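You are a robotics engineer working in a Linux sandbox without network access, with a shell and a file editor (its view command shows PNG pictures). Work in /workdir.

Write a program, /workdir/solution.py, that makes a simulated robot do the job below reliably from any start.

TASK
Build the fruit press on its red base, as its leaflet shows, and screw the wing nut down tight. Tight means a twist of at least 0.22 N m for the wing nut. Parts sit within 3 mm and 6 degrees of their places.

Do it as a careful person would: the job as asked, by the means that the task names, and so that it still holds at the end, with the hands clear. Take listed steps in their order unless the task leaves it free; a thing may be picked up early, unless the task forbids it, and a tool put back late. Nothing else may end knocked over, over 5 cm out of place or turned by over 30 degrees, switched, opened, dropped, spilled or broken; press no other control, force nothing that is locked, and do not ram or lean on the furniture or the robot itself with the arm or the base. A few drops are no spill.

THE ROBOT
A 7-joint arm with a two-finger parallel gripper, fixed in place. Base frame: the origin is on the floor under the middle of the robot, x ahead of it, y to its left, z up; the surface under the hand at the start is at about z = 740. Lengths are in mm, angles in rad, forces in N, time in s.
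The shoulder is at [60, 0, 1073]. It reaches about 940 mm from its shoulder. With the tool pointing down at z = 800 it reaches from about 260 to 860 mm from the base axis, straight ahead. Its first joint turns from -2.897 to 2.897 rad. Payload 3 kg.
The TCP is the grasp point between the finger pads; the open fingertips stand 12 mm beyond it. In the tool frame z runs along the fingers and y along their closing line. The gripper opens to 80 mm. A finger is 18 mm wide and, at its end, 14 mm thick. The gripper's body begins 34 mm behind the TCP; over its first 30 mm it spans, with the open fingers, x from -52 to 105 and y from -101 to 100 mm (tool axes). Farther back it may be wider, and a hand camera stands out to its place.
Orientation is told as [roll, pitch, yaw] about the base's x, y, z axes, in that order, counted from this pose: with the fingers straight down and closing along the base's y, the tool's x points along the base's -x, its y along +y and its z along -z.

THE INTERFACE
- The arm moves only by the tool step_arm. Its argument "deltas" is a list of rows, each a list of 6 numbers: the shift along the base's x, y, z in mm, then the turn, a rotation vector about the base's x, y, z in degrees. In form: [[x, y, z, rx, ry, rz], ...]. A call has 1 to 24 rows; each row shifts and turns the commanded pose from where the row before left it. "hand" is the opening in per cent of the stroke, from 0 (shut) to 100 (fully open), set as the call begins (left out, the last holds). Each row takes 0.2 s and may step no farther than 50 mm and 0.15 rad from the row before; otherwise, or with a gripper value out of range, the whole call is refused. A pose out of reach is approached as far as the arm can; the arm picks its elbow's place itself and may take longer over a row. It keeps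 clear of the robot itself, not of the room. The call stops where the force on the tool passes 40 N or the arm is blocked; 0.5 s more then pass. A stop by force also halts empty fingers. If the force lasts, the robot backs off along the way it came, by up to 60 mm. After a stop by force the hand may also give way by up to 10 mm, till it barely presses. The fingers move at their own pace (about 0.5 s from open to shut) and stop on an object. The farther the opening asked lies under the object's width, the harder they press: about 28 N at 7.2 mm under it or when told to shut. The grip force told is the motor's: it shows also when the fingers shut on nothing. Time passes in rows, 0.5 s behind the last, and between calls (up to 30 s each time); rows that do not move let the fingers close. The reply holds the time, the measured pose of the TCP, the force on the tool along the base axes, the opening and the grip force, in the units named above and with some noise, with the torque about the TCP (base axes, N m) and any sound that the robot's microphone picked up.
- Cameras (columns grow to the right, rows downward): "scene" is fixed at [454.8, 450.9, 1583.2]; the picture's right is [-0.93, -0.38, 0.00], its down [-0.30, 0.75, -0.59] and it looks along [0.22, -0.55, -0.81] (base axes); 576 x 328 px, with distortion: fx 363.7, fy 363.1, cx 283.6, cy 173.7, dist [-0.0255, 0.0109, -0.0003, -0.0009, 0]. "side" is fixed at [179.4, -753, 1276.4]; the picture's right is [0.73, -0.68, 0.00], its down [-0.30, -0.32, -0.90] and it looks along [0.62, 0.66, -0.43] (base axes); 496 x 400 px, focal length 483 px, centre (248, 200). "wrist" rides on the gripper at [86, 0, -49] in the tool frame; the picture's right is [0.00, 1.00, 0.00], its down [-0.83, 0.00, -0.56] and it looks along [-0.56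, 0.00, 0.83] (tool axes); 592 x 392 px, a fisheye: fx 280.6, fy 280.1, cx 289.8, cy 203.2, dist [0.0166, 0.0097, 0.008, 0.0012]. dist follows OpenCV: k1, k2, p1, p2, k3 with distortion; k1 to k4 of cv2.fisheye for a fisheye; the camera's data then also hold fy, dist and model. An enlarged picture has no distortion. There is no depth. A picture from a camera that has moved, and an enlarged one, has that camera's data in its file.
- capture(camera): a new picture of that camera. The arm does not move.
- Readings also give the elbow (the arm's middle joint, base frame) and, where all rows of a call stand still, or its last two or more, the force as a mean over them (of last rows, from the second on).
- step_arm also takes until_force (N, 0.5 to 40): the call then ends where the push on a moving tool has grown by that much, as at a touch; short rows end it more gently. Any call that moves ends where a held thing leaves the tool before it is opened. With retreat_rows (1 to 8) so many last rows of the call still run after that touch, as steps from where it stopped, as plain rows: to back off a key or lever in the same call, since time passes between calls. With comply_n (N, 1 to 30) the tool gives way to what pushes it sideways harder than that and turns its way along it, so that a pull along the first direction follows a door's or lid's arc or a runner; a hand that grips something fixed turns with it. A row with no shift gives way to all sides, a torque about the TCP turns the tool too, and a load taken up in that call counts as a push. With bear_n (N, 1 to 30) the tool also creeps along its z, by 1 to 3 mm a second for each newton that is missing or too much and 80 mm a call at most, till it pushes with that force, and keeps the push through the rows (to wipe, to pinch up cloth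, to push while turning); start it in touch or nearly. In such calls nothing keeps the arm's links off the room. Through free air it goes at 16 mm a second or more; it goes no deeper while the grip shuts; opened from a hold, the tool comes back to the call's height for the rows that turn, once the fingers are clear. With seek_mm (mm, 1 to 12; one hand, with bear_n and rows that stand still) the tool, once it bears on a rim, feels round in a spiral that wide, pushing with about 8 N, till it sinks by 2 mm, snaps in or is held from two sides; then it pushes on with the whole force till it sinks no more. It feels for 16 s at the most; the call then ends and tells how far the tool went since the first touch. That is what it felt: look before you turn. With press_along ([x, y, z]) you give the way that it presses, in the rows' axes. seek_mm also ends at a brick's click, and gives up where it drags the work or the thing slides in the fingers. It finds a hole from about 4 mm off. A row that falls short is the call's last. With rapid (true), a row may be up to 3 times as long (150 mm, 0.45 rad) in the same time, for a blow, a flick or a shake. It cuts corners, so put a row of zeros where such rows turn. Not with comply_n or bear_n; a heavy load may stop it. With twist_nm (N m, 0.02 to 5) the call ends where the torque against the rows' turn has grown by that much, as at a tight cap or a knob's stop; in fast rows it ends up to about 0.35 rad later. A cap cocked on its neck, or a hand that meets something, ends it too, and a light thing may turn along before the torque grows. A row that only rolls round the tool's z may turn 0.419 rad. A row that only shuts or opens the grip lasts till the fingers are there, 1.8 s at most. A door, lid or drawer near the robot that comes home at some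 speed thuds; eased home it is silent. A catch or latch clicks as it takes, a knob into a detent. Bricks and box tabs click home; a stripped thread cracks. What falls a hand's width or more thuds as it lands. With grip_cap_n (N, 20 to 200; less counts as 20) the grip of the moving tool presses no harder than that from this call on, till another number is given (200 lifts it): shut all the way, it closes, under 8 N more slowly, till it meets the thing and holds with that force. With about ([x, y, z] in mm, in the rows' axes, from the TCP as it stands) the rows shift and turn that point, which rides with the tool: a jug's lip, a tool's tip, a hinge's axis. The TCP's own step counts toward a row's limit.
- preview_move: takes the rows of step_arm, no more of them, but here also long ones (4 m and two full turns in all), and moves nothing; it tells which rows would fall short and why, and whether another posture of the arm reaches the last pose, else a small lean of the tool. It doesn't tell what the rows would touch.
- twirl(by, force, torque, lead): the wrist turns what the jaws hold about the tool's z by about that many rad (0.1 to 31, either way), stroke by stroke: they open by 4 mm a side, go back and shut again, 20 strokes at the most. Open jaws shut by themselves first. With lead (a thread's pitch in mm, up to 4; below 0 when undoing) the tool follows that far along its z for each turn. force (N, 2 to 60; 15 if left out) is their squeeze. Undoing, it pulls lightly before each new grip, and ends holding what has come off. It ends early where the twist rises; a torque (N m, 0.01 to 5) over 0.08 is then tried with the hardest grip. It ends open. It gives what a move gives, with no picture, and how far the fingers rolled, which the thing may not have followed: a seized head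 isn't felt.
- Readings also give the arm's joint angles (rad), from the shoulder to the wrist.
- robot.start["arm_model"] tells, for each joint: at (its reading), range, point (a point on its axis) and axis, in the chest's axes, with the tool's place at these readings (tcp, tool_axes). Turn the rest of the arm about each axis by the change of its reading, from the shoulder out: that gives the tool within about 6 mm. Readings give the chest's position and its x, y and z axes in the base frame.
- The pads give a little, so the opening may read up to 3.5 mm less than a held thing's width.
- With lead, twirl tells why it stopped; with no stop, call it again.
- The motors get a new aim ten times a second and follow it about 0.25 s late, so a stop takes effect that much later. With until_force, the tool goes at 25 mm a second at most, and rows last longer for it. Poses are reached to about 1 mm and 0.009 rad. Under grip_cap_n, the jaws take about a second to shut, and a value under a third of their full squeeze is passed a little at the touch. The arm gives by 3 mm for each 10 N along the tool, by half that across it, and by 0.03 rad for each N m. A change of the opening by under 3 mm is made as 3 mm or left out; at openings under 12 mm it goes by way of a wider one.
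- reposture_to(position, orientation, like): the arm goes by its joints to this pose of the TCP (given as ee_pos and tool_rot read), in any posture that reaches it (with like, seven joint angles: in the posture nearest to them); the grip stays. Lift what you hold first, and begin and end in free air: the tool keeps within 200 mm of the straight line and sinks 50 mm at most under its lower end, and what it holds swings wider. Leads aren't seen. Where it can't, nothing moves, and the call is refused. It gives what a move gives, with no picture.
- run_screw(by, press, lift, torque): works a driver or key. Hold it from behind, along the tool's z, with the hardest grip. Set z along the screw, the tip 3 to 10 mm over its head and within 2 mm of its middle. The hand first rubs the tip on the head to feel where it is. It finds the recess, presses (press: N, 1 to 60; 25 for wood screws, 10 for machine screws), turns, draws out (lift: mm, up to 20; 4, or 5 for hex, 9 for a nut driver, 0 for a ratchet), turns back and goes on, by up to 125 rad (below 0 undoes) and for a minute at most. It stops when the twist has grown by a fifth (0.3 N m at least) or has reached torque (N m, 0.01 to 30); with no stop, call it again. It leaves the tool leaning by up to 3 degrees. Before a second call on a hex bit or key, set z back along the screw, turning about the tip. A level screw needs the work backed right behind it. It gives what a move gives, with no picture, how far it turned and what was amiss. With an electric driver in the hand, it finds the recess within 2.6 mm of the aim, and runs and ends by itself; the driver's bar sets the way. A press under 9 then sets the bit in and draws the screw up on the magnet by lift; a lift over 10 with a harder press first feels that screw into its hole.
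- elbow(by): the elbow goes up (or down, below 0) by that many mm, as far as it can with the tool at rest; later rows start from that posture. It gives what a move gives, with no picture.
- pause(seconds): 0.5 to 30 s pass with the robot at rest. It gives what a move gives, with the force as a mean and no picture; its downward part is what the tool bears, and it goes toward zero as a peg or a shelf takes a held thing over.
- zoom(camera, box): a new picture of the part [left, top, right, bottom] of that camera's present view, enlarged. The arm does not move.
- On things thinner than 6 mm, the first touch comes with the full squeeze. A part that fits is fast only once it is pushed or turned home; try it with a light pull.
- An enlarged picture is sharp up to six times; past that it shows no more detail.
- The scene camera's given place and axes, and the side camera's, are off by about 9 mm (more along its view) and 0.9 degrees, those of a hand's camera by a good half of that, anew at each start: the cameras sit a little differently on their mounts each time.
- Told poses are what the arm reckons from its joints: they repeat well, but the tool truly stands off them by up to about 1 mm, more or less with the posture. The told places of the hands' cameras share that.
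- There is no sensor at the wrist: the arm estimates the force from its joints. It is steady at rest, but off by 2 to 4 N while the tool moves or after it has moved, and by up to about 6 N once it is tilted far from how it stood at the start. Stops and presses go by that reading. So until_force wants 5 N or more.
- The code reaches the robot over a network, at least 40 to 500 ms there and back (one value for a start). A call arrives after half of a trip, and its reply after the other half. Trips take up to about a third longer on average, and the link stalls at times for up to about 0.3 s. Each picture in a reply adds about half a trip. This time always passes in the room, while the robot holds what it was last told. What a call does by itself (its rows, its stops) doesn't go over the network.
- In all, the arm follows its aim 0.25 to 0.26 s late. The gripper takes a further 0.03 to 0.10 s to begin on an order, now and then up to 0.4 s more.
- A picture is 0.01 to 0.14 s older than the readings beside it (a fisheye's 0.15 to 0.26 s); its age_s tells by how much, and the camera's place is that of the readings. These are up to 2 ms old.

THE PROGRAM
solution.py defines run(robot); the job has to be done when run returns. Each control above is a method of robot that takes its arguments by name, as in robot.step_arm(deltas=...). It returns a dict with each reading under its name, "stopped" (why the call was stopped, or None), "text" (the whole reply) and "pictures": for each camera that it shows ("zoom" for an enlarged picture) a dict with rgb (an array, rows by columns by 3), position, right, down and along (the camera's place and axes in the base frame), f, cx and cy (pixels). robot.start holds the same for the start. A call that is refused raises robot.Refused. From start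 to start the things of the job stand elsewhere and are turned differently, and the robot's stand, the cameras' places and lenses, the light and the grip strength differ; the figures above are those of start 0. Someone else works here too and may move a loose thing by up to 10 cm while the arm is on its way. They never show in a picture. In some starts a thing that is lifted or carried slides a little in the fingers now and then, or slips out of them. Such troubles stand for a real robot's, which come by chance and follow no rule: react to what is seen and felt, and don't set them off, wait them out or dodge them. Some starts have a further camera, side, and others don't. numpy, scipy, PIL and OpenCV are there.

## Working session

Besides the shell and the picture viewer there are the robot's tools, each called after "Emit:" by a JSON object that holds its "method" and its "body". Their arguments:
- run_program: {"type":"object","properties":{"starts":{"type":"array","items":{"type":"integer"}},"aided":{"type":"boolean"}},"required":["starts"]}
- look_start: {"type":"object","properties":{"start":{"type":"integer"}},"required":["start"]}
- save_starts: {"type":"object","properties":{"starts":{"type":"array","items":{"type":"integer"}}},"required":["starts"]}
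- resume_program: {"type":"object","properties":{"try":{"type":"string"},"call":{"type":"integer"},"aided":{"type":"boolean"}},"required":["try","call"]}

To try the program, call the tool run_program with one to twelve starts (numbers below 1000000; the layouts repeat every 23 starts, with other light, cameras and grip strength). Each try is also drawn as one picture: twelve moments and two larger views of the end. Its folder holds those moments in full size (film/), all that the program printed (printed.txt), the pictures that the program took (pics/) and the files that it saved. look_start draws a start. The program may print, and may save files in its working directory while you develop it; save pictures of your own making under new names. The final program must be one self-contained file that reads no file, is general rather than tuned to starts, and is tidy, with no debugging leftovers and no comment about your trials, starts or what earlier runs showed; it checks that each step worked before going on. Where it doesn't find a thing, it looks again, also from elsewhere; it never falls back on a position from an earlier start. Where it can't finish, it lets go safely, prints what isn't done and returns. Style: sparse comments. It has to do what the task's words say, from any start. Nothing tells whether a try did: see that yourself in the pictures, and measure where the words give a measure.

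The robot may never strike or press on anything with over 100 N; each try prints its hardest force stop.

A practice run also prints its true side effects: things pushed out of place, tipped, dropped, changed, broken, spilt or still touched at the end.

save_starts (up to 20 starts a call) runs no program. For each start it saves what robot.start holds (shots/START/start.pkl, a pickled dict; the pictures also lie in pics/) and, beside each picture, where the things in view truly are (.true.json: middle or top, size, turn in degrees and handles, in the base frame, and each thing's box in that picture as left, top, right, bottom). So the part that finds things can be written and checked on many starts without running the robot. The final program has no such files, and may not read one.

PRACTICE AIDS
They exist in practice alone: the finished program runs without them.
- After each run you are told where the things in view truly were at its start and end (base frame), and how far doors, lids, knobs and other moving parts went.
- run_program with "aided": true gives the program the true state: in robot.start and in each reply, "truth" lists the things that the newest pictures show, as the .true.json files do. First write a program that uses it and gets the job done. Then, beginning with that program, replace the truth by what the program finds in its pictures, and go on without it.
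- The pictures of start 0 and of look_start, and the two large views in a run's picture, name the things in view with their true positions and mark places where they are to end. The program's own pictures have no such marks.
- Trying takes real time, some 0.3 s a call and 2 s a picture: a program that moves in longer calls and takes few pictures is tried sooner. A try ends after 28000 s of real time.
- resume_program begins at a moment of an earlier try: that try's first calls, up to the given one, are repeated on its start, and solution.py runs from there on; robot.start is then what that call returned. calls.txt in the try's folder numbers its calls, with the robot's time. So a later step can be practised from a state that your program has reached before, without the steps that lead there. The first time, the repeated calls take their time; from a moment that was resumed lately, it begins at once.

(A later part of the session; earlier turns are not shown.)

Emit:
{"method": "run_program", "body": {"starts": [1,3,4,5,6,7]}}

```text
start 1: the program ran to its end; ended at 1785 s after 1121 calls; force stops 0; side effects: none; picture: runs/030_start1/film.png
truly, at the start (base frame, mm): oak stave middle [688.0, 187.0, 788.0], turned 145.0 degrees; oak stave middle [666.0, 156.0, 788.0], turned 145.0 degrees; oak stave middle [644.0, 124.0, 788.0], turned 145.0 degrees; oak stave middle [622.0, 93.0, 788.0], turned 145.0 degrees; oak stave middle [600.0, 62.0, 788.0], turned 145.0 degrees; oak stave middle [726.0, 160.0, 788.0], turned 145.0 degrees; oak stave middle [704.0, 129.0, 788.0], turned 145.0 degrees; oak stave middle [682.0, 98.0, 788.0], turned 145.0 degrees; oak stave middle [660.0, 67.0, 788.0], turned 145.0 degrees; oak stave middle [638.0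, 36.0, 788.0], turned 145.0 degrees; strainer plate middle [379.0, -283.0, 748.0], turned -81.0 degrees; pressing plate middle [558.0, -309.0, 753.0], turned -76.0 degrees; pressing block middle [655.0, -457.0, 752.0], turned -127.0 degrees; pressing block middle [717.0, -210.0, 752.0], turned -154.0 degrees; thrust collar middle [518.0, -473.0, 744.0], turned -103.0 degrees; top hoop middle [407.0, -99.0, 746.0], turned 172.0 degrees
truly, at the end (base frame, mm): oak stave middle [596.0, -194.0, 812.0], turned 72.0 degrees; oak stave middle [564.0, -150.0, 812.0], turned 180.0 degrees; oak stave middle [624.0, -194.0, 812.0], turned 108.0 degrees; oak stave middle [573.0, -123.0, 812.0], turned 144.0 degrees; oak stave middle [624.0, -106.0, 812.0], turned 72.0 degrees; oak stave middle [647.0, -123.0, 812.0], turned -144.0 degrees; oak stave middle [647.0, -177.0, 812.0], turned -36.0 degrees; oak stave middle [595.0, -106.0, 812.0], turned 108.0 degrees; oak stave middle [656.0, -150.0, 813.0], turned -180.0 degrees; oak stave middle [573.0, -177.0, 812.0], turned -143.0 degrees; strainer plate middle [611.0, -150.0, 778.0], turned -62.0 degrees; pressing plate middle [611.0, -150.0, 799.0], turned -62.0 degrees; pressing block middle [610.0, -150.0, 824.0], turned -112.0 degrees; pressing block middle [610.0, -150.0, 848.0], turned 178.0 degrees; thrust collar middle [610.0, -150.0, 864.0], turned -79.0 degrees; top hoop middle [611.0, -150.0, 854.0], turned 172.0 degrees
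strainer: it slipped out of the fingers; trying again
stave 4: it slipped out of the fingers; trying again
stave 4: it is not where it was seen; trying again
stave 4: something lies where it was to be set down; trying again
stave 8: it slipped out of the fingers; trying again
stave 8: the hand touched something on its way down; trying again
stave 8: it is not where it was seen; trying again
stave 9: it slipped out of the fingers; trying again
stave 10: it slipped out of the fingers; trying again
thrust collar: it slipped out of the fingers; trying again
wing nut: it slipped out of the fingers; trying again
Stopped: there is no way to grip the wing nut. Not done: wing nut, tightening the wing nut

start 3: the program ran to its end; ended at 678 s after 583 calls; force stops 0; side effects: none; picture: runs/030_start3/film.png
truly, at the start (base frame, mm): oak stave middle [733.0, 220.0, 788.0], turned 159.0 degrees; oak stave middle [719.0, 185.0, 788.0], turned 159.0 degrees; oak stave middle [706.0, 149.0, 788.0], turned 159.0 degrees; oak stave middle [692.0, 114.0, 788.0], turned 159.0 degrees; oak stave middle [678.0, 78.0, 788.0], turned 159.0 degrees; oak stave middle [776.0, 204.0, 788.0], turned 159.0 degrees; oak stave middle [762.0, 168.0, 788.0], turned 159.0 degrees; oak stave middle [749.0, 133.0, 788.0], turned 159.0 degrees; oak stave middle [735.0, 97.0, 788.0], turned 159.0 degrees; oak stave middle [721.0, 62.0, 788.0], turned 159.0 degrees; strainer plate middle [572.0, -151.0, 748.0], turned -153.0 degrees; pressing plate middle [569.0, -324.0, 753.0], turned -99.0 degrees; pressing block middle [809.0, -204.0, 752.0], turned -65.0 degrees; pressing block middle [782.0, -304.0, 752.0], turned -103.0 degrees; thrust collar middle [797.0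, -415.0, 744.0], turned -9.0 degrees; top hoop middle [531.0, -6.0, 746.0], turned -42.0 degrees
truly, at the end (base frame, mm): oak stave middle [724.0, -144.0, 812.0], turned -72.0 degrees; oak stave middle [673.0, -127.0, 812.0], turned -144.0 degrees; oak stave middle [546.0, -281.0, 745.0], turned -19.0 degrees; oak stave middle [724.0, -56.0, 812.0], turned 72.0 degrees; oak stave middle [756.0, -100.0, 812.0], turned 0.0 degrees; oak stave middle [695.0, -144.0, 812.0], turned -108.0 degrees; oak stave middle [664.0, -100.0, 812.0], turned 180.0 degrees; oak stave middle [696.0, -56.0, 812.0], turned 108.0 degrees; oak stave middle [647.0, -167.0, 745.0], turned -42.0 degrees; oak stave middle [673.0, -73.0, 812.0], turned 144.0 degrees; strainer plate middle [710.0, -100.0, 778.0], turned -146.0 degrees; pressing plate middle [569.0, -325.0, 753.0], turned -98.0 degrees; pressing block middle [809.0, -204.0, 752.0], turned -65.0 degrees; pressing block middle [782.0, -304.0, 752.0], turned -103.0 degrees; thrust collar middle [797.0, -415.0, 744.0], turned -9.0 degrees; top hoop middle [531.0, -6.0, 746.0], turned -42.0 degrees
strainer: it slipped out of the fingers; trying again
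stave 2: it slipped out of the fingers; trying again
stave 3: it slipped out of the fingers; trying again
stave 4: it slipped out of the fingers; trying again
stave 4: it does not show in its place; trying again
stave 4: it slipped out of the fingers; trying again
Stopped: there is no way to grip the next stave. Not done: stave 9, stave 10, pressing plate, top hoop, pressing block 1, pressing block 2, thrust collar, wing nut, tightening the wing nut

start 4: the program ran to its end; ended at 877 s after 637 calls; force stops 40, the hardest at 60 N; side effects: none; picture: runs/030_start4/film.png
truly, at the start (base frame, mm): oak stave middle [687.0, 435.0, 788.0], turned -177.0 degrees; oak stave middle [689.0, 397.0, 788.0], turned -177.0 degrees; oak stave middle [691.0, 359.0, 788.0], turned -177.0 degrees; oak stave middle [692.0, 321.0, 788.0], turned -177.0 degrees; oak stave middle [694.0, 283.0, 788.0], turned -177.0 degrees; oak stave middle [733.0, 437.0, 788.0], turned -177.0 degrees; oak stave middle [735.0, 399.0, 788.0], turned -177.0 degrees; oak stave middle [737.0, 361.0, 788.0], turned -177.0 degrees; oak stave middle [738.0, 323.0, 788.0], turned -177.0 degrees; oak stave middle [740.0, 285.0, 788.0], turned -177.0 degrees; strainer plate middle [429.0, 19.0, 748.0], turned 54.0 degrees; pressing plate middle [660.0, -179.0, 753.0], turned 98.0 degrees; pressing block middle [686.0, 1.0, 752.0], turned -123.0 degrees; pressing block middle [526.0, -153.0, 752.0], turned 58.0 degrees; thrust collar middle [527.0, 55.0, 744.0], turned 62.0 degrees; top hoop middle [446.0, 274.0, 746.0], turned -31.0 degrees
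truly, at the end (base frame, mm): oak stave middle [596.0, 194.0, 812.0], turned 108.0 degrees; oak stave middle [626.0, 190.0, 814.0], turned -108.0 degrees; oak stave middle [573.0, 123.0, 812.0], turned -144.0 degrees; oak stave middle [570.0, 175.0, 815.0], turned 144.0 degrees; oak stave middle [656.0, 150.0, 812.0], turned 0.0 degrees; oak stave middle [733.0, 437.0, 788.0], turned -177.0 degrees; oak stave middle [735.0, 399.0, 788.0], turned -177.0 degrees; oak stave middle [737.0, 361.0, 788.0], turned -177.0 degrees; oak stave middle [535.0, 454.0, 782.0], turned 14.0 degrees; oak stave middle [624.0, 106.0, 812.0], turned -72.0 degrees; strainer plate middle [610.0, 150.0, 778.0], turned 59.0 degrees; pressing plate middle [660.0, -179.0, 753.0], turned 98.0 degrees; pressing block middle [686.0, 1.0, 752.0], turned -123.0 degrees; pressing block middle [526.0, -153.0, 752.0], turned 58.0 degrees; thrust collar middle [527.0, 55.0, 744.0], turned 62.0 degrees; top hoop middle [446.0, 274.0, 746.0], turned -31.0 degrees
strainer: it slipped out of the fingers; trying again
stave 1: it slipped out of the fingers; trying again
stave 6: it slipped out of the fingers; trying again
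stave 6: it does not go into its place; trying again
stave 6: it does not go into its place; trying again
stave 6: the fingers did not shut on it; trying again
stave 6: it is not where it was seen; trying again
stave 6: the hand did not get where it was sent; trying again
stave 6: it is not where it was seen; trying again
Stopped: stave 6 failed again and again. Not done: stave 6, stave 7, stave 8, stave 9, stave 10, pressing plate, top hoop, pressing block 1, pressing block 2, thrust collar, wing nut, tightening the wing nut

start 5: the program ran to its end; ended at 742 s after 607 calls; force stops 0; side effects: none; picture: runs/030_start5/film.png
truly, at the start (base frame, mm): oak stave middle [681.0, 442.0, 788.0], turned -171.0 degrees; oak stave middle [687.0, 404.0, 788.0], turned -171.0 degrees; oak stave middle [693.0, 367.0, 788.0], turned -171.0 degrees; oak stave middle [698.0, 329.0, 788.0], turned -171.0 degrees; oak stave middle [704.0, 292.0, 788.0], turned -171.0 degrees; oak stave middle [726.0, 449.0, 788.0], turned -171.0 degrees; oak stave middle [732.0, 411.0, 788.0], turned -171.0 degrees; oak stave middle [738.0, 374.0, 788.0], turned -171.0 degrees; oak stave middle [744.0, 336.0, 788.0], turned -171.0 degrees; oak stave middle [750.0, 299.0, 788.0], turned -171.0 degrees; strainer plate middle [482.0, -118.0, 748.0], turned -5.0 degrees; pressing plate middle [714.0, 149.0, 753.0], turned 101.0 degrees; pressing block middle [557.0, 98.0, 752.0], turned 91.0 degrees; pressing block middle [519.0, 314.0, 752.0], turned 156.0 degrees; thrust collar middle [484.0, 41.0, 744.0], turned 168.0 degrees; top hoop middle [456.0, 596.0, 746.0], turned 149.0 degrees
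truly, at the end (base frame, mm): oak stave middle [656.0, 250.0, 812.0], turned 0.0 degrees; oak stave middle [573.0, 277.0, 812.0], turned 144.0 degrees; oak stave middle [573.0, 223.0, 812.0], turned -145.0 degrees; oak stave middle [624.0, 206.0, 812.0], turned -72.0 degrees; oak stave middle [563.0, 360.0, 745.0], turned 136.0 degrees; oak stave middle [596.0, 206.0, 812.0], turned -108.0 degrees; oak stave middle [564.0, 250.0, 812.0], turned 180.0 degrees; oak stave middle [738.0, 374.0, 788.0], turned -171.0 degrees; oak stave middle [596.0, 294.0, 812.0], turned 108.0 degrees; oak stave middle [624.0, 294.0, 812.0], turned -108.0 degrees; strainer plate middle [610.0, 250.0, 778.0], turned 39.0 degrees; pressing plate middle [714.0, 149.0, 753.0], turned 101.0 degrees; pressing block middle [557.0, 98.0, 752.0], turned 91.0 degrees; pressing block middle [519.0, 314.0, 752.0], turned 156.0 degrees; thrust collar middle [484.0, 41.0, 744.0], turned 168.0 degrees; top hoop middle [456.0, 596.0, 746.0], turned 149.0 degrees
stave 1: it slipped out of the fingers; trying again
stave 2: it slipped out of the fingers; trying again
stave 3: it slipped out of the fingers; trying again
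stave 5: it slipped out of the fingers; trying again
stave 7: it slipped out of the fingers; trying again
Stopped: there is no way to grip the next stave. Not done: stave 9, stave 10, pressing plate, top hoop, pressing block 1, pressing block 2, thrust collar, wing nut, tightening the wing nut

start 6: the program ran to its end; ended at 1054 s after 826 calls; force stops 0; side effects: none; picture: runs/030_start6/film.png
truly, at the start (base frame, mm): oak stave middle [599.0, 305.0, 788.0], turned -150.0 degrees; oak stave middle [618.0, 272.0, 788.0], turned -150.0 degrees; oak stave middle [637.0, 239.0, 788.0], turned -150.0 degrees; oak stave middle [657.0, 206.0, 788.0], turned -150.0 degrees; oak stave middle [676.0, 173.0, 788.0], turned -150.0 degrees; oak stave middle [639.0, 328.0, 788.0], turned -150.0 degrees; oak stave middle [658.0, 295.0, 788.0], turned -150.0 degrees; oak stave middle [677.0, 262.0, 788.0], turned -150.0 degrees; oak stave middle [696.0, 229.0, 788.0], turned -150.0 degrees; oak stave middle [715.0, 197.0, 788.0], turned -150.0 degrees; strainer plate middle [428.0, 29.0, 748.0], turned -92.0 degrees; pressing plate middle [659.0, -129.0, 753.0], turned 47.0 degrees; pressing block middle [534.0, -35.0, 752.0], turned 42.0 degrees; pressing block middle [613.0, -241.0, 752.0], turned 140.0 degrees; thrust collar middle [747.0, -121.0, 744.0], turned 155.0 degrees; top hoop middle [443.0, 152.0, 746.0], turned 169.0 degrees
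truly, at the end (base frame, mm): oak stave middle [656.0, 50.0, 812.0], turned 0.0 degrees; oak stave middle [573.0, 77.0, 812.0], turned 144.0 degrees; oak stave middle [573.0, 23.0, 812.0], turned -144.0 degrees; oak stave middle [617.0, 35.0, 795.0], turned 89.0 degrees; oak stave middle [624.0, 6.0, 812.0], turned -72.0 degrees; oak stave middle [624.0, 94.0, 812.0], turned -108.0 degrees; oak stave middle [596.0, 94.0, 812.0], turned 108.0 degrees; oak stave middle [564.0, 50.0, 812.0], turned -180.0 degrees; oak stave middle [596.0, 6.0, 812.0], turned -108.0 degrees; oak stave middle [465.0, -169.0, 782.0], turned 157.0 degrees; strainer plate middle [610.0, 51.0, 778.0], turned -96.0 degrees; pressing plate middle [659.0, -129.0, 753.0], turned 47.0 degrees; pressing block middle [534.0, -35.0, 752.0], turned 42.0 degrees; pressing block middle [613.0, -241.0, 752.0], turned 140.0 degrees; thrust collar middle [747.0, -121.0, 744.0], turned 155.0 degrees; top hoop middle [443.0, 152.0, 746.0], turned 169.0 degrees
strainer: it slipped out of the fingers; trying again
stave 4: it slipped out of the fingers; trying again
stave 5: it slipped out of the fingers; trying again
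stave 9: it does not go into its place; trying again
stave 9: it does not go into its place; trying again
stave 9: it does not go into its place; trying again
stave 9: it does not go into its place; trying again
stave 9: it does not go into its place; trying again
stave 9: it does not go into its place; trying again
stave 9: it does not go into its place; trying again
stave 9: it does not go into its place; trying again
Stopped: stave 9 failed again and again. Not done: stave 9, stave 10, pressing plate, top hoop, pressing block 1, pressing block 2, thrust collar, wing nut, tightening the wing nut

start 7: the program ran to its end; ended at 1554 s after 991 calls; force stops 0; side effects: none; picture: runs/030_start7/film.png
truly, at the start (base frame, mm): oak stave middle [729.0, 268.0, 788.0], turned -179.0 degrees; oak stave middle [730.0, 230.0, 788.0], turned -179.0 degrees; oak stave middle [731.0, 192.0, 788.0], turned -179.0 degrees; oak stave middle [731.0, 154.0, 788.0], turned -179.0 degrees; oak stave middle [732.0, 116.0, 788.0], turned -179.0 degrees; oak stave middle [775.0, 269.0, 788.0], turned -179.0 degrees; oak stave middle [776.0, 231.0, 788.0], turned -179.0 degrees; oak stave middle [777.0, 193.0, 788.0], turned -179.0 degrees; oak stave middle [777.0, 155.0, 788.0], turned -179.0 degrees; oak stave middle [778.0, 117.0, 788.0], turned -179.0 degrees; strainer plate middle [576.0, -303.0, 748.0], turned -55.0 degrees; pressing plate middle [707.0, -316.0, 753.0], turned 21.0 degrees; pressing block middle [633.0, -153.0, 752.0], turned 49.0 degrees; pressing block middle [752.0, -173.0, 752.0], turned 75.0 degrees; thrust collar middle [489.0, -173.0, 744.0], turned -112.0 degrees; top hoop middle [491.0, -18.0, 746.0], turned -156.0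 degrees
truly, at the end (base frame, mm): oak stave middle [674.0, 44.0, 812.0], turned -108.0 degrees; oak stave middle [674.0, -44.0, 812.0], turned -71.0 degrees; oak stave middle [623.0, -27.0, 812.0], turned -144.0 degrees; oak stave middle [623.0, 27.0, 812.0], turned 144.0 degrees; oak stave middle [706.0, 0.0, 812.0], turned 0.0 degrees; oak stave middle [697.0, 27.0, 812.0], turned -144.0 degrees; oak stave middle [697.0, -27.0, 813.0], turned -35.0 degrees; oak stave middle [646.0, -44.0, 812.0], turned -108.0 degrees; oak stave middle [614.0, 0.0, 812.0], turned -180.0 degrees; oak stave middle [646.0, 43.0, 813.0], turned 107.0 degrees; strainer plate middle [661.0, 0.0, 778.0], turned -19.0 degrees; pressing plate middle [660.0, 0.0, 799.0], turned 51.0 degrees; pressing block middle [660.0, 0.0, 824.0], turned 109.0 degrees; pressing block middle [660.0, 0.0, 848.0], turned 83.0 degrees; thrust collar middle [661.0, 0.0, 864.0], turned -97.0 degrees; top hoop middle [660.0, 0.0, 854.0], turned -156.0 degrees
strainer: it slipped out of the fingers; trying again
stave 2: it slipped out of the fingers; trying again
stave 6: it slipped out of the fingers; trying again
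stave 6: something lies where it was to be set down; trying again
stave 9: it slipped out of the fingers; trying again
pressing plate: it slipped out of the fingers; trying again
pressing block 2: it slipped out of the fingers; trying again
thrust collar: it slipped out of the fingers; trying again
wing nut: it slipped out of the fingers; trying again
The press is built and its wing nut is tight.
```

```bash
cd /workdir; f() { grep -v -E "seat |repost|preview" runs/030_start$1/log.txt | sed -n "$2" | cut -c1-${3:-190}; }; echo S1; f 1 '/DROP stave 4/,/release/p;/DROP stave 8/,/release/p;/DROP wing/,$p'; echo S3; f 3 '/DROP stave 4/,/pocket/p;/not show/,+14p' 
```

```text
S1
[40 387] DROP stave 4 [ 13.25 -44.85 264.7 ]
[40 387]   ! 403.3 [ 623.8 -195.  1005. ] ['heard: thud', 'left the tool']
[40 387] MISSED stave 4 it slipped out of the fingers
[43 424] unwind [1.74, 0.531, -2.11, 2.475, 0.646, 0.833, -0.468]
[48 466] examined stave [ 566.49 -148.82  789.34] [([566.9, -149.5, 789.6], 1.55, 0.71), ([566.9, -149.4, 789.8], 1.55, 0.69), ([566.8, -149.2, 793.3], 1.54, 0.47)]
[48 466] found stave [ 530.33 -127.82  788.78] -0.5344973015161398 1.5512216592716745 -3.128418872661282 0.7055092965699571
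[48 466] stave [660.82  67.38 746.  ] [-0.61  0.    0.  ] pocket 5.03 1.88
[48 466] grip stave 24.0 [-12.03  -0.   -75.87] 0.99 [ 537.99 -132.35  800.99] [-0.53 -0.6   0.  ] 38.13 1.5
[49 487] last look stave [-0.64  0.17] 0.67 0.79
[49 487] set down [ 420.55 -370.15  815.88] [-0.8   0.99  0.  ] 0.0
[50 509] held stave [ 0.16  0.   -3.8 ] -4.5 deg 0.77
[50 509] down at 0.013872339088834451 [ 412.63 -362.42  739.9 ]
[50 509] stave [ 412.63 -362.42  740.3 ] [-0.8  0.   0. ] pocket 5.03 1.88
[51 523] last look [0. 0. 0.] 0.0
[52 529] rack again [ 0.01 -0.74  0.  ] -0.0014209149019750456 0.8542036
[52 529] MISSED stave 4 it is not where it was seen
[54 542] unwind [-2.562, 0.391, 2.011, 2.267, -0.468, 1.093, 1.806]
[60 586] examined stave [ 386.84 -336.34  745.29] [([387.0, -336.4, 744.9], 1.56, 0.8), ([387.4, -336.0, 744.9], 1.56, 0.79), ([386.7, -335.8, 749.1], 1.48, 0.67)]
[60 586] found stave [ 416.47 -367.03  744.62] 2.336106274830324 1.5633461594823093 -0.026399161863452633 0.7962193540359589
[60 586] stave [660.82  67.38 746.  ] [-0.61  0.    0.  ] pocket 5.03 1.88
[60 586] grip stave 16.4 [ 12.1   -0.   -76.08] -0.98 [ 410.35 -360.66  756.79] [-0.81  0.6   0.  ] 38.26 16.85
[61 594] last look stave [0.31 0.86] 0.96 1.0
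[61 594] set down [ 420.55 -370.15  815.48] [-1.32 -0.98  0.  ] 0.0
[62 617] held stave [ 0.21  0.   -1.12] -0.1 deg 1.00
[62 617] MISSED stave 4 something lies where it was to be set down
[62 617] set down [ 420.55 -530.15  816.6 ] [-0.97 -0.98  0.  ] 0.0
[63 638] held stave [0.2  0.   0.06] -0.3 deg 1.00
[63 638] down at 0.5632254946752937 [ 427.23 -540.69  739.9 ]
[63 638] unwind [0.846, -1.122, -1.829, 2.169, -2.498, 0.642, 1.559]
[63 638] stave [ 427.23 -540.69  740.3 ] [-0.97  0.    0.  ] pocket 5.03 1.88
[64 664] last look [1.13 0.78 0.  ] 0.71
[65 682] held stave [-0.52  0.    0.17] 0.2 deg 1.00
[65 682] release [ 625.4 -193.9  857.5] 9.1 of 9.4
[76 804] DROP stave 8 [ 18.65  91.65 269.3 ]
[76 804]   ! 818.8 [ 629.2  -58.5 1009.6] ['heard: thud', 'left the tool']
[76 804] MISSED stave 8 it slipped out of the fingers
[84 875] examined stave [632.33  83.81 764.74] [([631.8, 83.5, 765.4], 1.56, 0.82), ([632.1, 83.5, 765.0], 1.55, 0.8), ([632.1, 83.8, 769.1], 1.45, 0.67)]
[84 875] found stave [631.67  40.97 764.82] 1.5688643068180583 1.557982035293175 -3.087953674921041 0.8177889077367454
[84 875] stave [704.49 129.58 746.  ] [-0.61  0.    0.  ] pocket 4.4 1.26
[84 875] grip stave 24.5 [-12.97  -0.   -75.97] 0.98 [631.69  49.83 777.9 ] [ 1.57 -0.6   0.  ] 38.5 1.5
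[85 894] last look stave [ 0.18 -0.99] 0.8 0.72
[85 894] MISSED stave 8 the hand touched something on its way down
[89 922] unwind [1.667, -0.738, -1.499, 2.012, -0.723, 1.26, -0.934]
[93 957] examined stave [631.86  84.06 766.07] [([632.1, 83.5, 765.5], 1.55, 0.82), ([632.2, 84.1, 765.4], 1.55, 0.75), ([631.5, 84.1, 771.1], 1.42, 0.65)]
[93 957] found stave [632.46  40.99 764.8 ] 1.5789718775628492 1.5539875514694976 3.0779823425201616 0.8167182458970424
[93 957] stave [704.49 129.58 746.  ] [-0.61  0.    0.  ] pocket 4.4 1.26
[93 957] grip stave 24.5 [-11.44  -0.   -51.93] 0.99 [632.2   73.86 776.79] [ 1.58 -0.6   0.  ] 38.59 1.5
[94 968] last look stave [-0.27  0.44] 0.65 0.84
[94 968] set down [520.55 -10.15 791.6 ] [1.03 0.99 0.  ] 0.0
[95 990] held stave [-2.24  0.   -3.41] -5.5 deg 0.79
[95 990] down at -0.10464373852948938 [513.8  -21.56 739.9 ]
[95 990]   ! 998.8 [520.5 -10.1 810.7] ['heard: thud']
[95 990] stave [513.8  -21.56 740.3 ] [1.03 0.   0.  ] pocket 4.4 1.26
[96 1005] last look [ 0.62 -0.    0.  ] 0.06
[97 1010] rack again [ 0.01 -0.55  0.  ] -0.003314863419548786 0.90850395
[97 1010] MISSED stave 8 it is not where it was seen
[105 1061] examined stave [500.1  -62.38 745.73] [([500.6, -62.4, 744.6], 1.57, 0.84), ([500.5, -62.4, 744.7], 1.56, 0.82), ([499.6, -62.0, 745.3], 1.56, 0.75)]
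[105 1061] found stave [517.99 -23.65 744.4 ] -1.9929337582913402 1.5669006187039054 -3.057570534183174 0.8376761104105408
[105 1061] stave [704.49 129.58 746.  ] [-0.61  0.    0.  ] pocket 4.4 1.26
[105 1061] grip stave 16.9 [ 12.35  -0.   -76.14] -0.97 [514.38 -31.69 756.79] [1.15 0.6  0.  ] 38.76 10.89
[106 1068] last look stave [-0.07  0.34] 0.93 0.89
[106 1068] set down [520.55 -10.15 816.14] [-1.59 -0.97  0.  ] 0.0
[107 1097] held stave [0.09 0.   0.19] -1.6 deg 1.00
[107 1097] down at 0.4545210850511694 [521.13 -22.85 739.9 ]
[107 1097] stave [521.13 -22.85 740.3 ] [-1.59  0.    0.  ] pocket 4.4 1.26
[108 1112] last look [1.13 0.74 0.  ] 0.85
[109 1130] held stave [ 1.13  0.   -0.75] -0.3 deg 0.93
[109 1130] release [ 596.6 -194.8  867.9] 5.2 of 5.1
[164 1674] DROP wing nut [ -0.25   0.45 204.1 ]
[164 1674] MISSED wing nut it slipped out of the fingers
[168 1710] unwind [1.3, -0.518, -1.559, 2.04, -0.513, 1.148, -1.068]
[172 1754] examined wing nut [ 589.12 -124.81  870.85] [([589.6, -125.1, 871.1], 0.34, 0.77), ([589.5, -125.1, 871.2], 0.34, 0.77), ([590.4, -127.3, 871.8], 0.16, 0.55)]
[172 1754] found wing nut [ 587.44 -122.14  860.69] -0.9454668808919824 0.33881455690302736 -2.311222587830697 0.7663584848185039
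S3
[57 334] DROP stave 4 [-37.5  -27.12 198.13]
[57 334] MISSED stave 4 it slipped out of the fingers
[61 363] unwind [1.686, -0.541, -1.838, 1.834, -0.506, 1.182, -1.089]
[65 390] examined stave [ 682.25 -128.3   807.72] [([682.3, -128.8, 807.9], 0.81, 0.79), ([682.4, -128.7, 807.9], 0.82, 0.78), ([685.6, -126.5, 811.5], 0.8, 0.61)]
[65 390] found stave [ 657.42 -146.82  778.52] 0.6283685456774141 0.8081012739977653 -0.05533205594192436 0.7881763214984451
[65 390] stave [734.64  96.87 744.97] [-0.37  0.    0.  ] pocket 3.77 0.63
[70 431] MISSED stave 4 it does not show in its place
[78 471] examined stave [ 666.79 -131.71  819.5 ] [([666.3, -132.1, 817.8], 0.54, 0.81), ([666.6, -131.9, 818.5], 0.55, 0.79), ([666.4, -131.9, 818.3], 0.54, 0.77)]
[78 471] found stave [ 648.78 -145.06  781.31] 0.6383658369603514 0.5382362958432708 3.0869441631958012 0.8138466692819335
[78 471] stave [719.2  184.36 744.97] [-0.37  0.    0.  ] pocket 3.77 0.63
[78 471] grip stave 17.2 [  2.83   0.   -81.73] -0.64 [ 680.48 -121.54  852.93] [ 0.64 -0.1   0.  ] 38.51 1.52
[79 484] last look stave [-2.76 -2.65] 0.57 0.62
[79 484] set down [519.8  279.62 820.67] [ 0.55 -0.64  0.  ] 0.0
[79 484] MISSED stave 4 it slipped out of the fingers
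[83 508] unwind [1.749, -0.525, -1.894, 1.805, -0.48, 1.185, -1.108]
[87 537] examined stave [ 646.76 -167.45  746.19] [([646.9, -167.0, 745.0], 1.57, 0.85), ([646.9, -167.0, 745.0], 1.57, 0.85), ([646.2, -167.9, 747.8], 1.48, 0.71)]
[87 537] found stave [ 622.07 -132.5   744.84] -0.9456348608734932 1.567223459711868 -3.103719034273611 0.8504777719454306
[87 537] stave [719.2  184.36 744.97] [-0.37  0.    0.  ] pocket 3.77 0.63
[88 548] last look [0.96 0.21 0.  ] 0.79
[89 560] held stave [-1.54  0.    1.07] 0.6 deg 0.98
[89 560] release [ 673.9 -126.8  856.6] 8.3 of 8.5
```

```bash
cd /workdir; f() { grep -v -E "repost|preview|unwind" runs/030_start$1/log.txt | sed -n "$2" | cut -c1-${3:-170}; }; echo S3;  grep -E "DROP|found" runs/030_start3/log.txt | cut -c1-130 | head -8; echo S4; f 4 '/DROP stave 6/,$p' | awk '!/touched/ || ++n%12==1' | head -50; echo S5; grep -E "DROP|found" runs/030_start5/log.txt | cut -c1-130; echo S6; grep -E "DROP|found" runs/030_start6/log.txt | cut -c1-130; echo S7;  grep -E "DROP|found|MISSED.*lies" runs/030_start7/log.txt | cut -c1-130
```

```text
S3
[34 147] DROP strainer [  0.3   -0.42 194.53]
[35 162] found strainer [ 709.8  -100.38  769.27] 0.0 0.0 0.0 0.0
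[39 199] DROP stave 2 [ 13.3   44.58 197.23]
[47 258] found stave [724.5  -56.19 769.75] 1.2287064667035639 0.0 0.0 0.7162306925394833
[48 270] DROP stave 3 [-37.1   26.68 197.03]
[56 322] found stave [672.96 -73.63 768.98] 2.5385417579612835 0.0 0.0 0.7360680754184764
[57 334] DROP stave 4 [-37.5  -27.12 198.13]
[65 390] found stave [ 657.42 -146.82  778.52] 0.6283685456774141 0.8081012739977653 -0.05533205594192436 0.7881763214984451
S4
[45 384] DROP stave 6 [-14.19  42.96 202.61]
[45 384] MISSED stave 6 it slipped out of the fingers
[53 461] examined stave [665.73 306.09 754.32] [([681.5, 304.7, 762.9], 1.56, 0.59), ([661.0, 303.2, 765.6], 1.56, 0.55), ([660.8, 311.5, 765.3], 1.57, 0.55)]
[53 461] found stave [683.55 262.2  762.66] 1.6181795587379342 1.5646140264485795 2.501010797874316 0.5909110850002501
[53 461] stave [738.71 321.68 745.79] [0.04 0.   0.  ] pocket 1.88 -1.26
[54 474] last look [0.02 0.51 0.  ] 1.0
[55 489] held stave [-0.56  0.    0.41] 0.4 deg 0.97
[55 489]   ! 491.7 [599.8 194.5 932.6] ['stopped in row 2: the force on the tool passed its limit at 41 N (the readings are from af']
[55 489]   ! 492.9 [603.8 195.1 927.6] ['stopped in row 2: the force on the tool passed its limit at 42 N (the readings are from af']
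[55 489] touched -52.1 of 7.4 [0 0]
[55 489]   ! 495.6 [605.4 196.2 923. ] ['stopped in row 2: the force on the tool passed its limit at 44 N (the readings are from af']
[56 498] held stave [-0.25  0.   -2.38] -0.3 deg 0.72
[56 498]   ! 500.6 [600.3 194.4 914.7] ['stopped in row 2: the force on the tool passed its limit at 43 N (the readings are from af']
[56 498]   ! 501.8 [602.8 194.5 907.5] ['stopped in row 1: the force on the tool passed its limit at 48 N (the readings are from af']
[56 498]   ! 504.6 [602.9 195.4 906. ] ['stopped in row 1: the force on the tool passed its limit at 45 N (the readings are from af']
[56 498]   ! 505.7 [605.1 194.8 905.9] ['stopped in row 1: the force on the tool passed its limit at 45 N (the readings are from af']
[56 498]   ! 508.3 [605.1 195.6 906. ] ['stopped in row 1: the force on the tool passed its limit at 43 N (the readings are from af']
[56 498]   ! 509.4 [606.2 196.1 905.9] ['stopped in row 1: the force on the tool passed its limit at 44 N (the readings are from af']
[56 498]   ! 512.1 [607.2 196.2 906.1] ['stopped in row 1: the force on the tool passed its limit at 52 N (the readings are from af']
[56 498]   ! 513.3 [605.4 196.  906.1] ['stopped in row 1: the force on the tool passed its limit at 44 N (the readings are from af']
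[56 498]   ! 515.8 [604.4 196.5 906.3] ['stopped in row 1: the force on the tool passed its limit at 53 N (the readings are from af']
[56 498]   ! 517.0 [604.9 196.  906.5] ['stopped in row 1: the force on the tool passed its limit at 43 N (the readings are from af']
[56 498]   ! 519.6 [604.7 195.4 906.4] ['stopped in row 1: the force on the tool passed its limit at 51 N (the readings are from af']
[56 498]   ! 520.8 [605.2 193.6 906.5] ['stopped in row 1: the force on the tool passed its limit at 45 N (the readings are from af']
[56 498]   ! 523.4 [605.2 193.4 905.6] ['stopped in row 1: the force on the tool passed its limit at 52 N (the readings are from af']
[56 498]   ! 524.7 [603.8 194.6 904.4] ['stopped in row 1: the force on the tool passed its limit at 44 N (the readings are from af']
[56 498]   ! 527.4 [602.9 194.7 903.9] ['stopped in row 1: the force on the tool passed its limit at 46 N (the readings are from af']
[57 530] held stave [-0.19  0.   -0.19] -0.5 deg 0.57
[57 530]   ! 533.0 [597.9 193.1 905.6] ['stopped in row 2: the force on the tool passed its limit at 40 N (the readings are from af']
[57 530]   ! 534.1 [600.8 193.9 905.5] ['stopped in row 1: the force on the tool passed its limit at 54 N (the readings are from af']
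[57 530]   ! 536.7 [602.1 193.8 905.8] ['stopped in row 1: the force on the tool passed its limit at 44 N (the readings are from af']
[57 530]   ! 537.8 [603.6 195.4 905.9] ['stopped in row 1: the force on the tool passed its limit at 45 N (the readings are from af']
[57 530]   ! 540.4 [604.5 194.4 905.6] ['stopped in row 1: the force on the tool passed its limit at 44 N (the readings are from af']
[57 530]   ! 541.5 [605.4 195.5 905.6] ['stopped in row 1: the force on the tool passed its limit at 51 N (the readings are from af']
[57 530]   ! 544.2 [605.9 195.8 905.6] ['stopped in row 1: the force on the tool passed its limit at 44 N (the readings are from af']
[57 530]   ! 545.3 [605.1 196.7 905.9] ['stopped in row 1: the force on the tool passed its limit at 45 N (the readings are from af']
[57 530]   ! 548.0 [605.3 196.3 906. ] ['stopped in row 1: the force on the tool passed its limit at 44 N (the readings are from af']
[57 530]   ! 549.1 [603.9 195.  906.3] ['stopped in row 1: the force on the tool passed its limit at 50 N (the readings are from af']
[57 530] touched -28.4 of 10.1 [ 0.06 -1.6 ]
[57 530]   ! 551.7 [604.2 194.8 906.3] ['stopped in row 1: the force on the tool passed its limit at 45 N (the readings are from af']
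[57 530]   ! 552.8 [603.6 194.4 906.1] ['stopped in row 1: the force on the tool passed its limit at 46 N (the readings are from af']
[57 530]   ! 555.5 [604.4 193.8 906.5] ['stopped in row 1: the force on the tool passed its limit at 44 N (the readings are from af']
[57 530]   ! 556.6 [604.7 194.  906.4] ['stopped in row 1: the force on the tool passed its limit at 60 N (the readings are from af']
[57 530]   ! 559.2 [606.2 193.3 906.5] ['stopped in row 1: the force on the tool passed its limit at 45 N (the readings are from af']
[57 530]   ! 560.4 [604.5 196.2 904.8] ['stopped in row 1: the force on the tool passed its limit at 58 N (the readings are from af']
[57 530]   ! 563.0 [602.4 197.7 904. ] ['stopped in row 1: the force on the tool passed its limit at 48 N (the readings are from af']
[57 530]   ! 564.2 [600.6 198.3 898.6] ['stopped in row 1: the force on the tool passed its limit at 51 N (the readings are from af']
[57 530] MISSED stave 6 it does not go into its place
[57 530] set down [520.09 449.34 829.26] [ 0.77 -0.01  0.  ] 0.0
[58 596] held stave [0.94 0.   2.34] 1.8 deg 0.51
S5
[22 124] DROP stave 1 [ 50.01  25.97 264.97]
[30 189] found stave [622.39 204.61 794.43] 1.275569326711031 1.5699171265594103 1.591058853826023 0.7595640254825757
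[36 270] DROP stave 2 [-37.49  27.97 196.57]
[52 363] found stave [572.74 276.88 771.69] -3.7405240348874997 0.0 0.0 0.7087729392234273
[53 375] DROP stave 3 [ 83.21 117.77 265.47]
[61 429] found stave [691.95 366.29 747.27] 3.324190190238232 0.0 0.0 0.7418969660720045
[70 514] DROP stave 5 [ 14.71  43.37 197.67]
[78 570] found stave [527.02 383.98 744.43] -0.5683461606169239 1.5655955800312131 -3.070061458957021 0.8501201666155699
[85 634] DROP stave 7 [128.61 124.17 189.97]
[93 684] found stave [526.79 383.65 744.33] -0.5617496299418214 1.5674174483156293 -3.0811163563442445 0.8229491674862105
S6
[18 98] DROP strainer [-180.88  -21.03   60.95]
[26 167] found strainer [428.46  28.46 739.55] 0.0818195112630547 0.0 0.0 0.8245996277218682
[40 332] DROP stave 4 [ 14.12 -43.73 137.15]
[48 386] found stave [586.57  35.83 783.99] -0.05677418465591438 1.3750372705786034 -1.6949880252226384 0.7673830897729091
[52 429] DROP stave 5 [ 14.52  44.17 197.15]
[60 502] found stave [624.22  94.13 777.31] -0.6030836730465347 0.15033401135183794 1.8313140510357007 0.7448981924792436
S7
[18 113] DROP strainer [ -84.42 -303.75   61.37]
[26 180] found strainer [ 575.96 -304.08  740.53] -3.510719632964374 0.0 0.0 0.8373531049025728
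[34 281] DROP stave 2 [ 72.18 153.45 190.27]
[42 351] found stave [732.26 152.9  746.48] -3.1309405359628695 0.0 0.0 0.7158953534567457
[56 513] DROP stave 6 [-13.92  44.25 141.17]
[64 582] found stave [575.98  82.05 743.9 ] 2.9175360670432253 1.5620226537271855 -0.017654365659002816 0.7838462769007499
[66 618] MISSED stave 6 something lies where it was to be set down
[78 768] DROP stave 9 [ 37.78 -27.85 141.37]
[86 840] found stave [697.67 -28.02 770.09] 2.5198207822872685 0.0 0.0 0.6425250485040541
[90 888] DROP pressing plate [ -0.12  -0.15 201.37]
[91 909] found pressing plate [660.52  -0.75 786.53] 0.0 0.0 0.0 0.0
[98 991] DROP pressing block 2 [  92.98 -173.45  190.07]
[106 1070] found pressing block [ 752.86 -173.96  740.53] -1.7234673201580026 0.0 0.0 0.7383250846312415
[111 1142] DROP thrust collar [  0.28  -0.15 179.67]
[112 1153] found thrust collar [660.52  -0.75 860.53] 0.0 0.0 0.0 0.0
[114 1181] DROP wing nut [ -0.12  -0.25 189.47]
[122 1251] found wing nut [660.39  -0.71 880.41] -3.1566478687927777 0.0 0.0 0.7838373780938463
```

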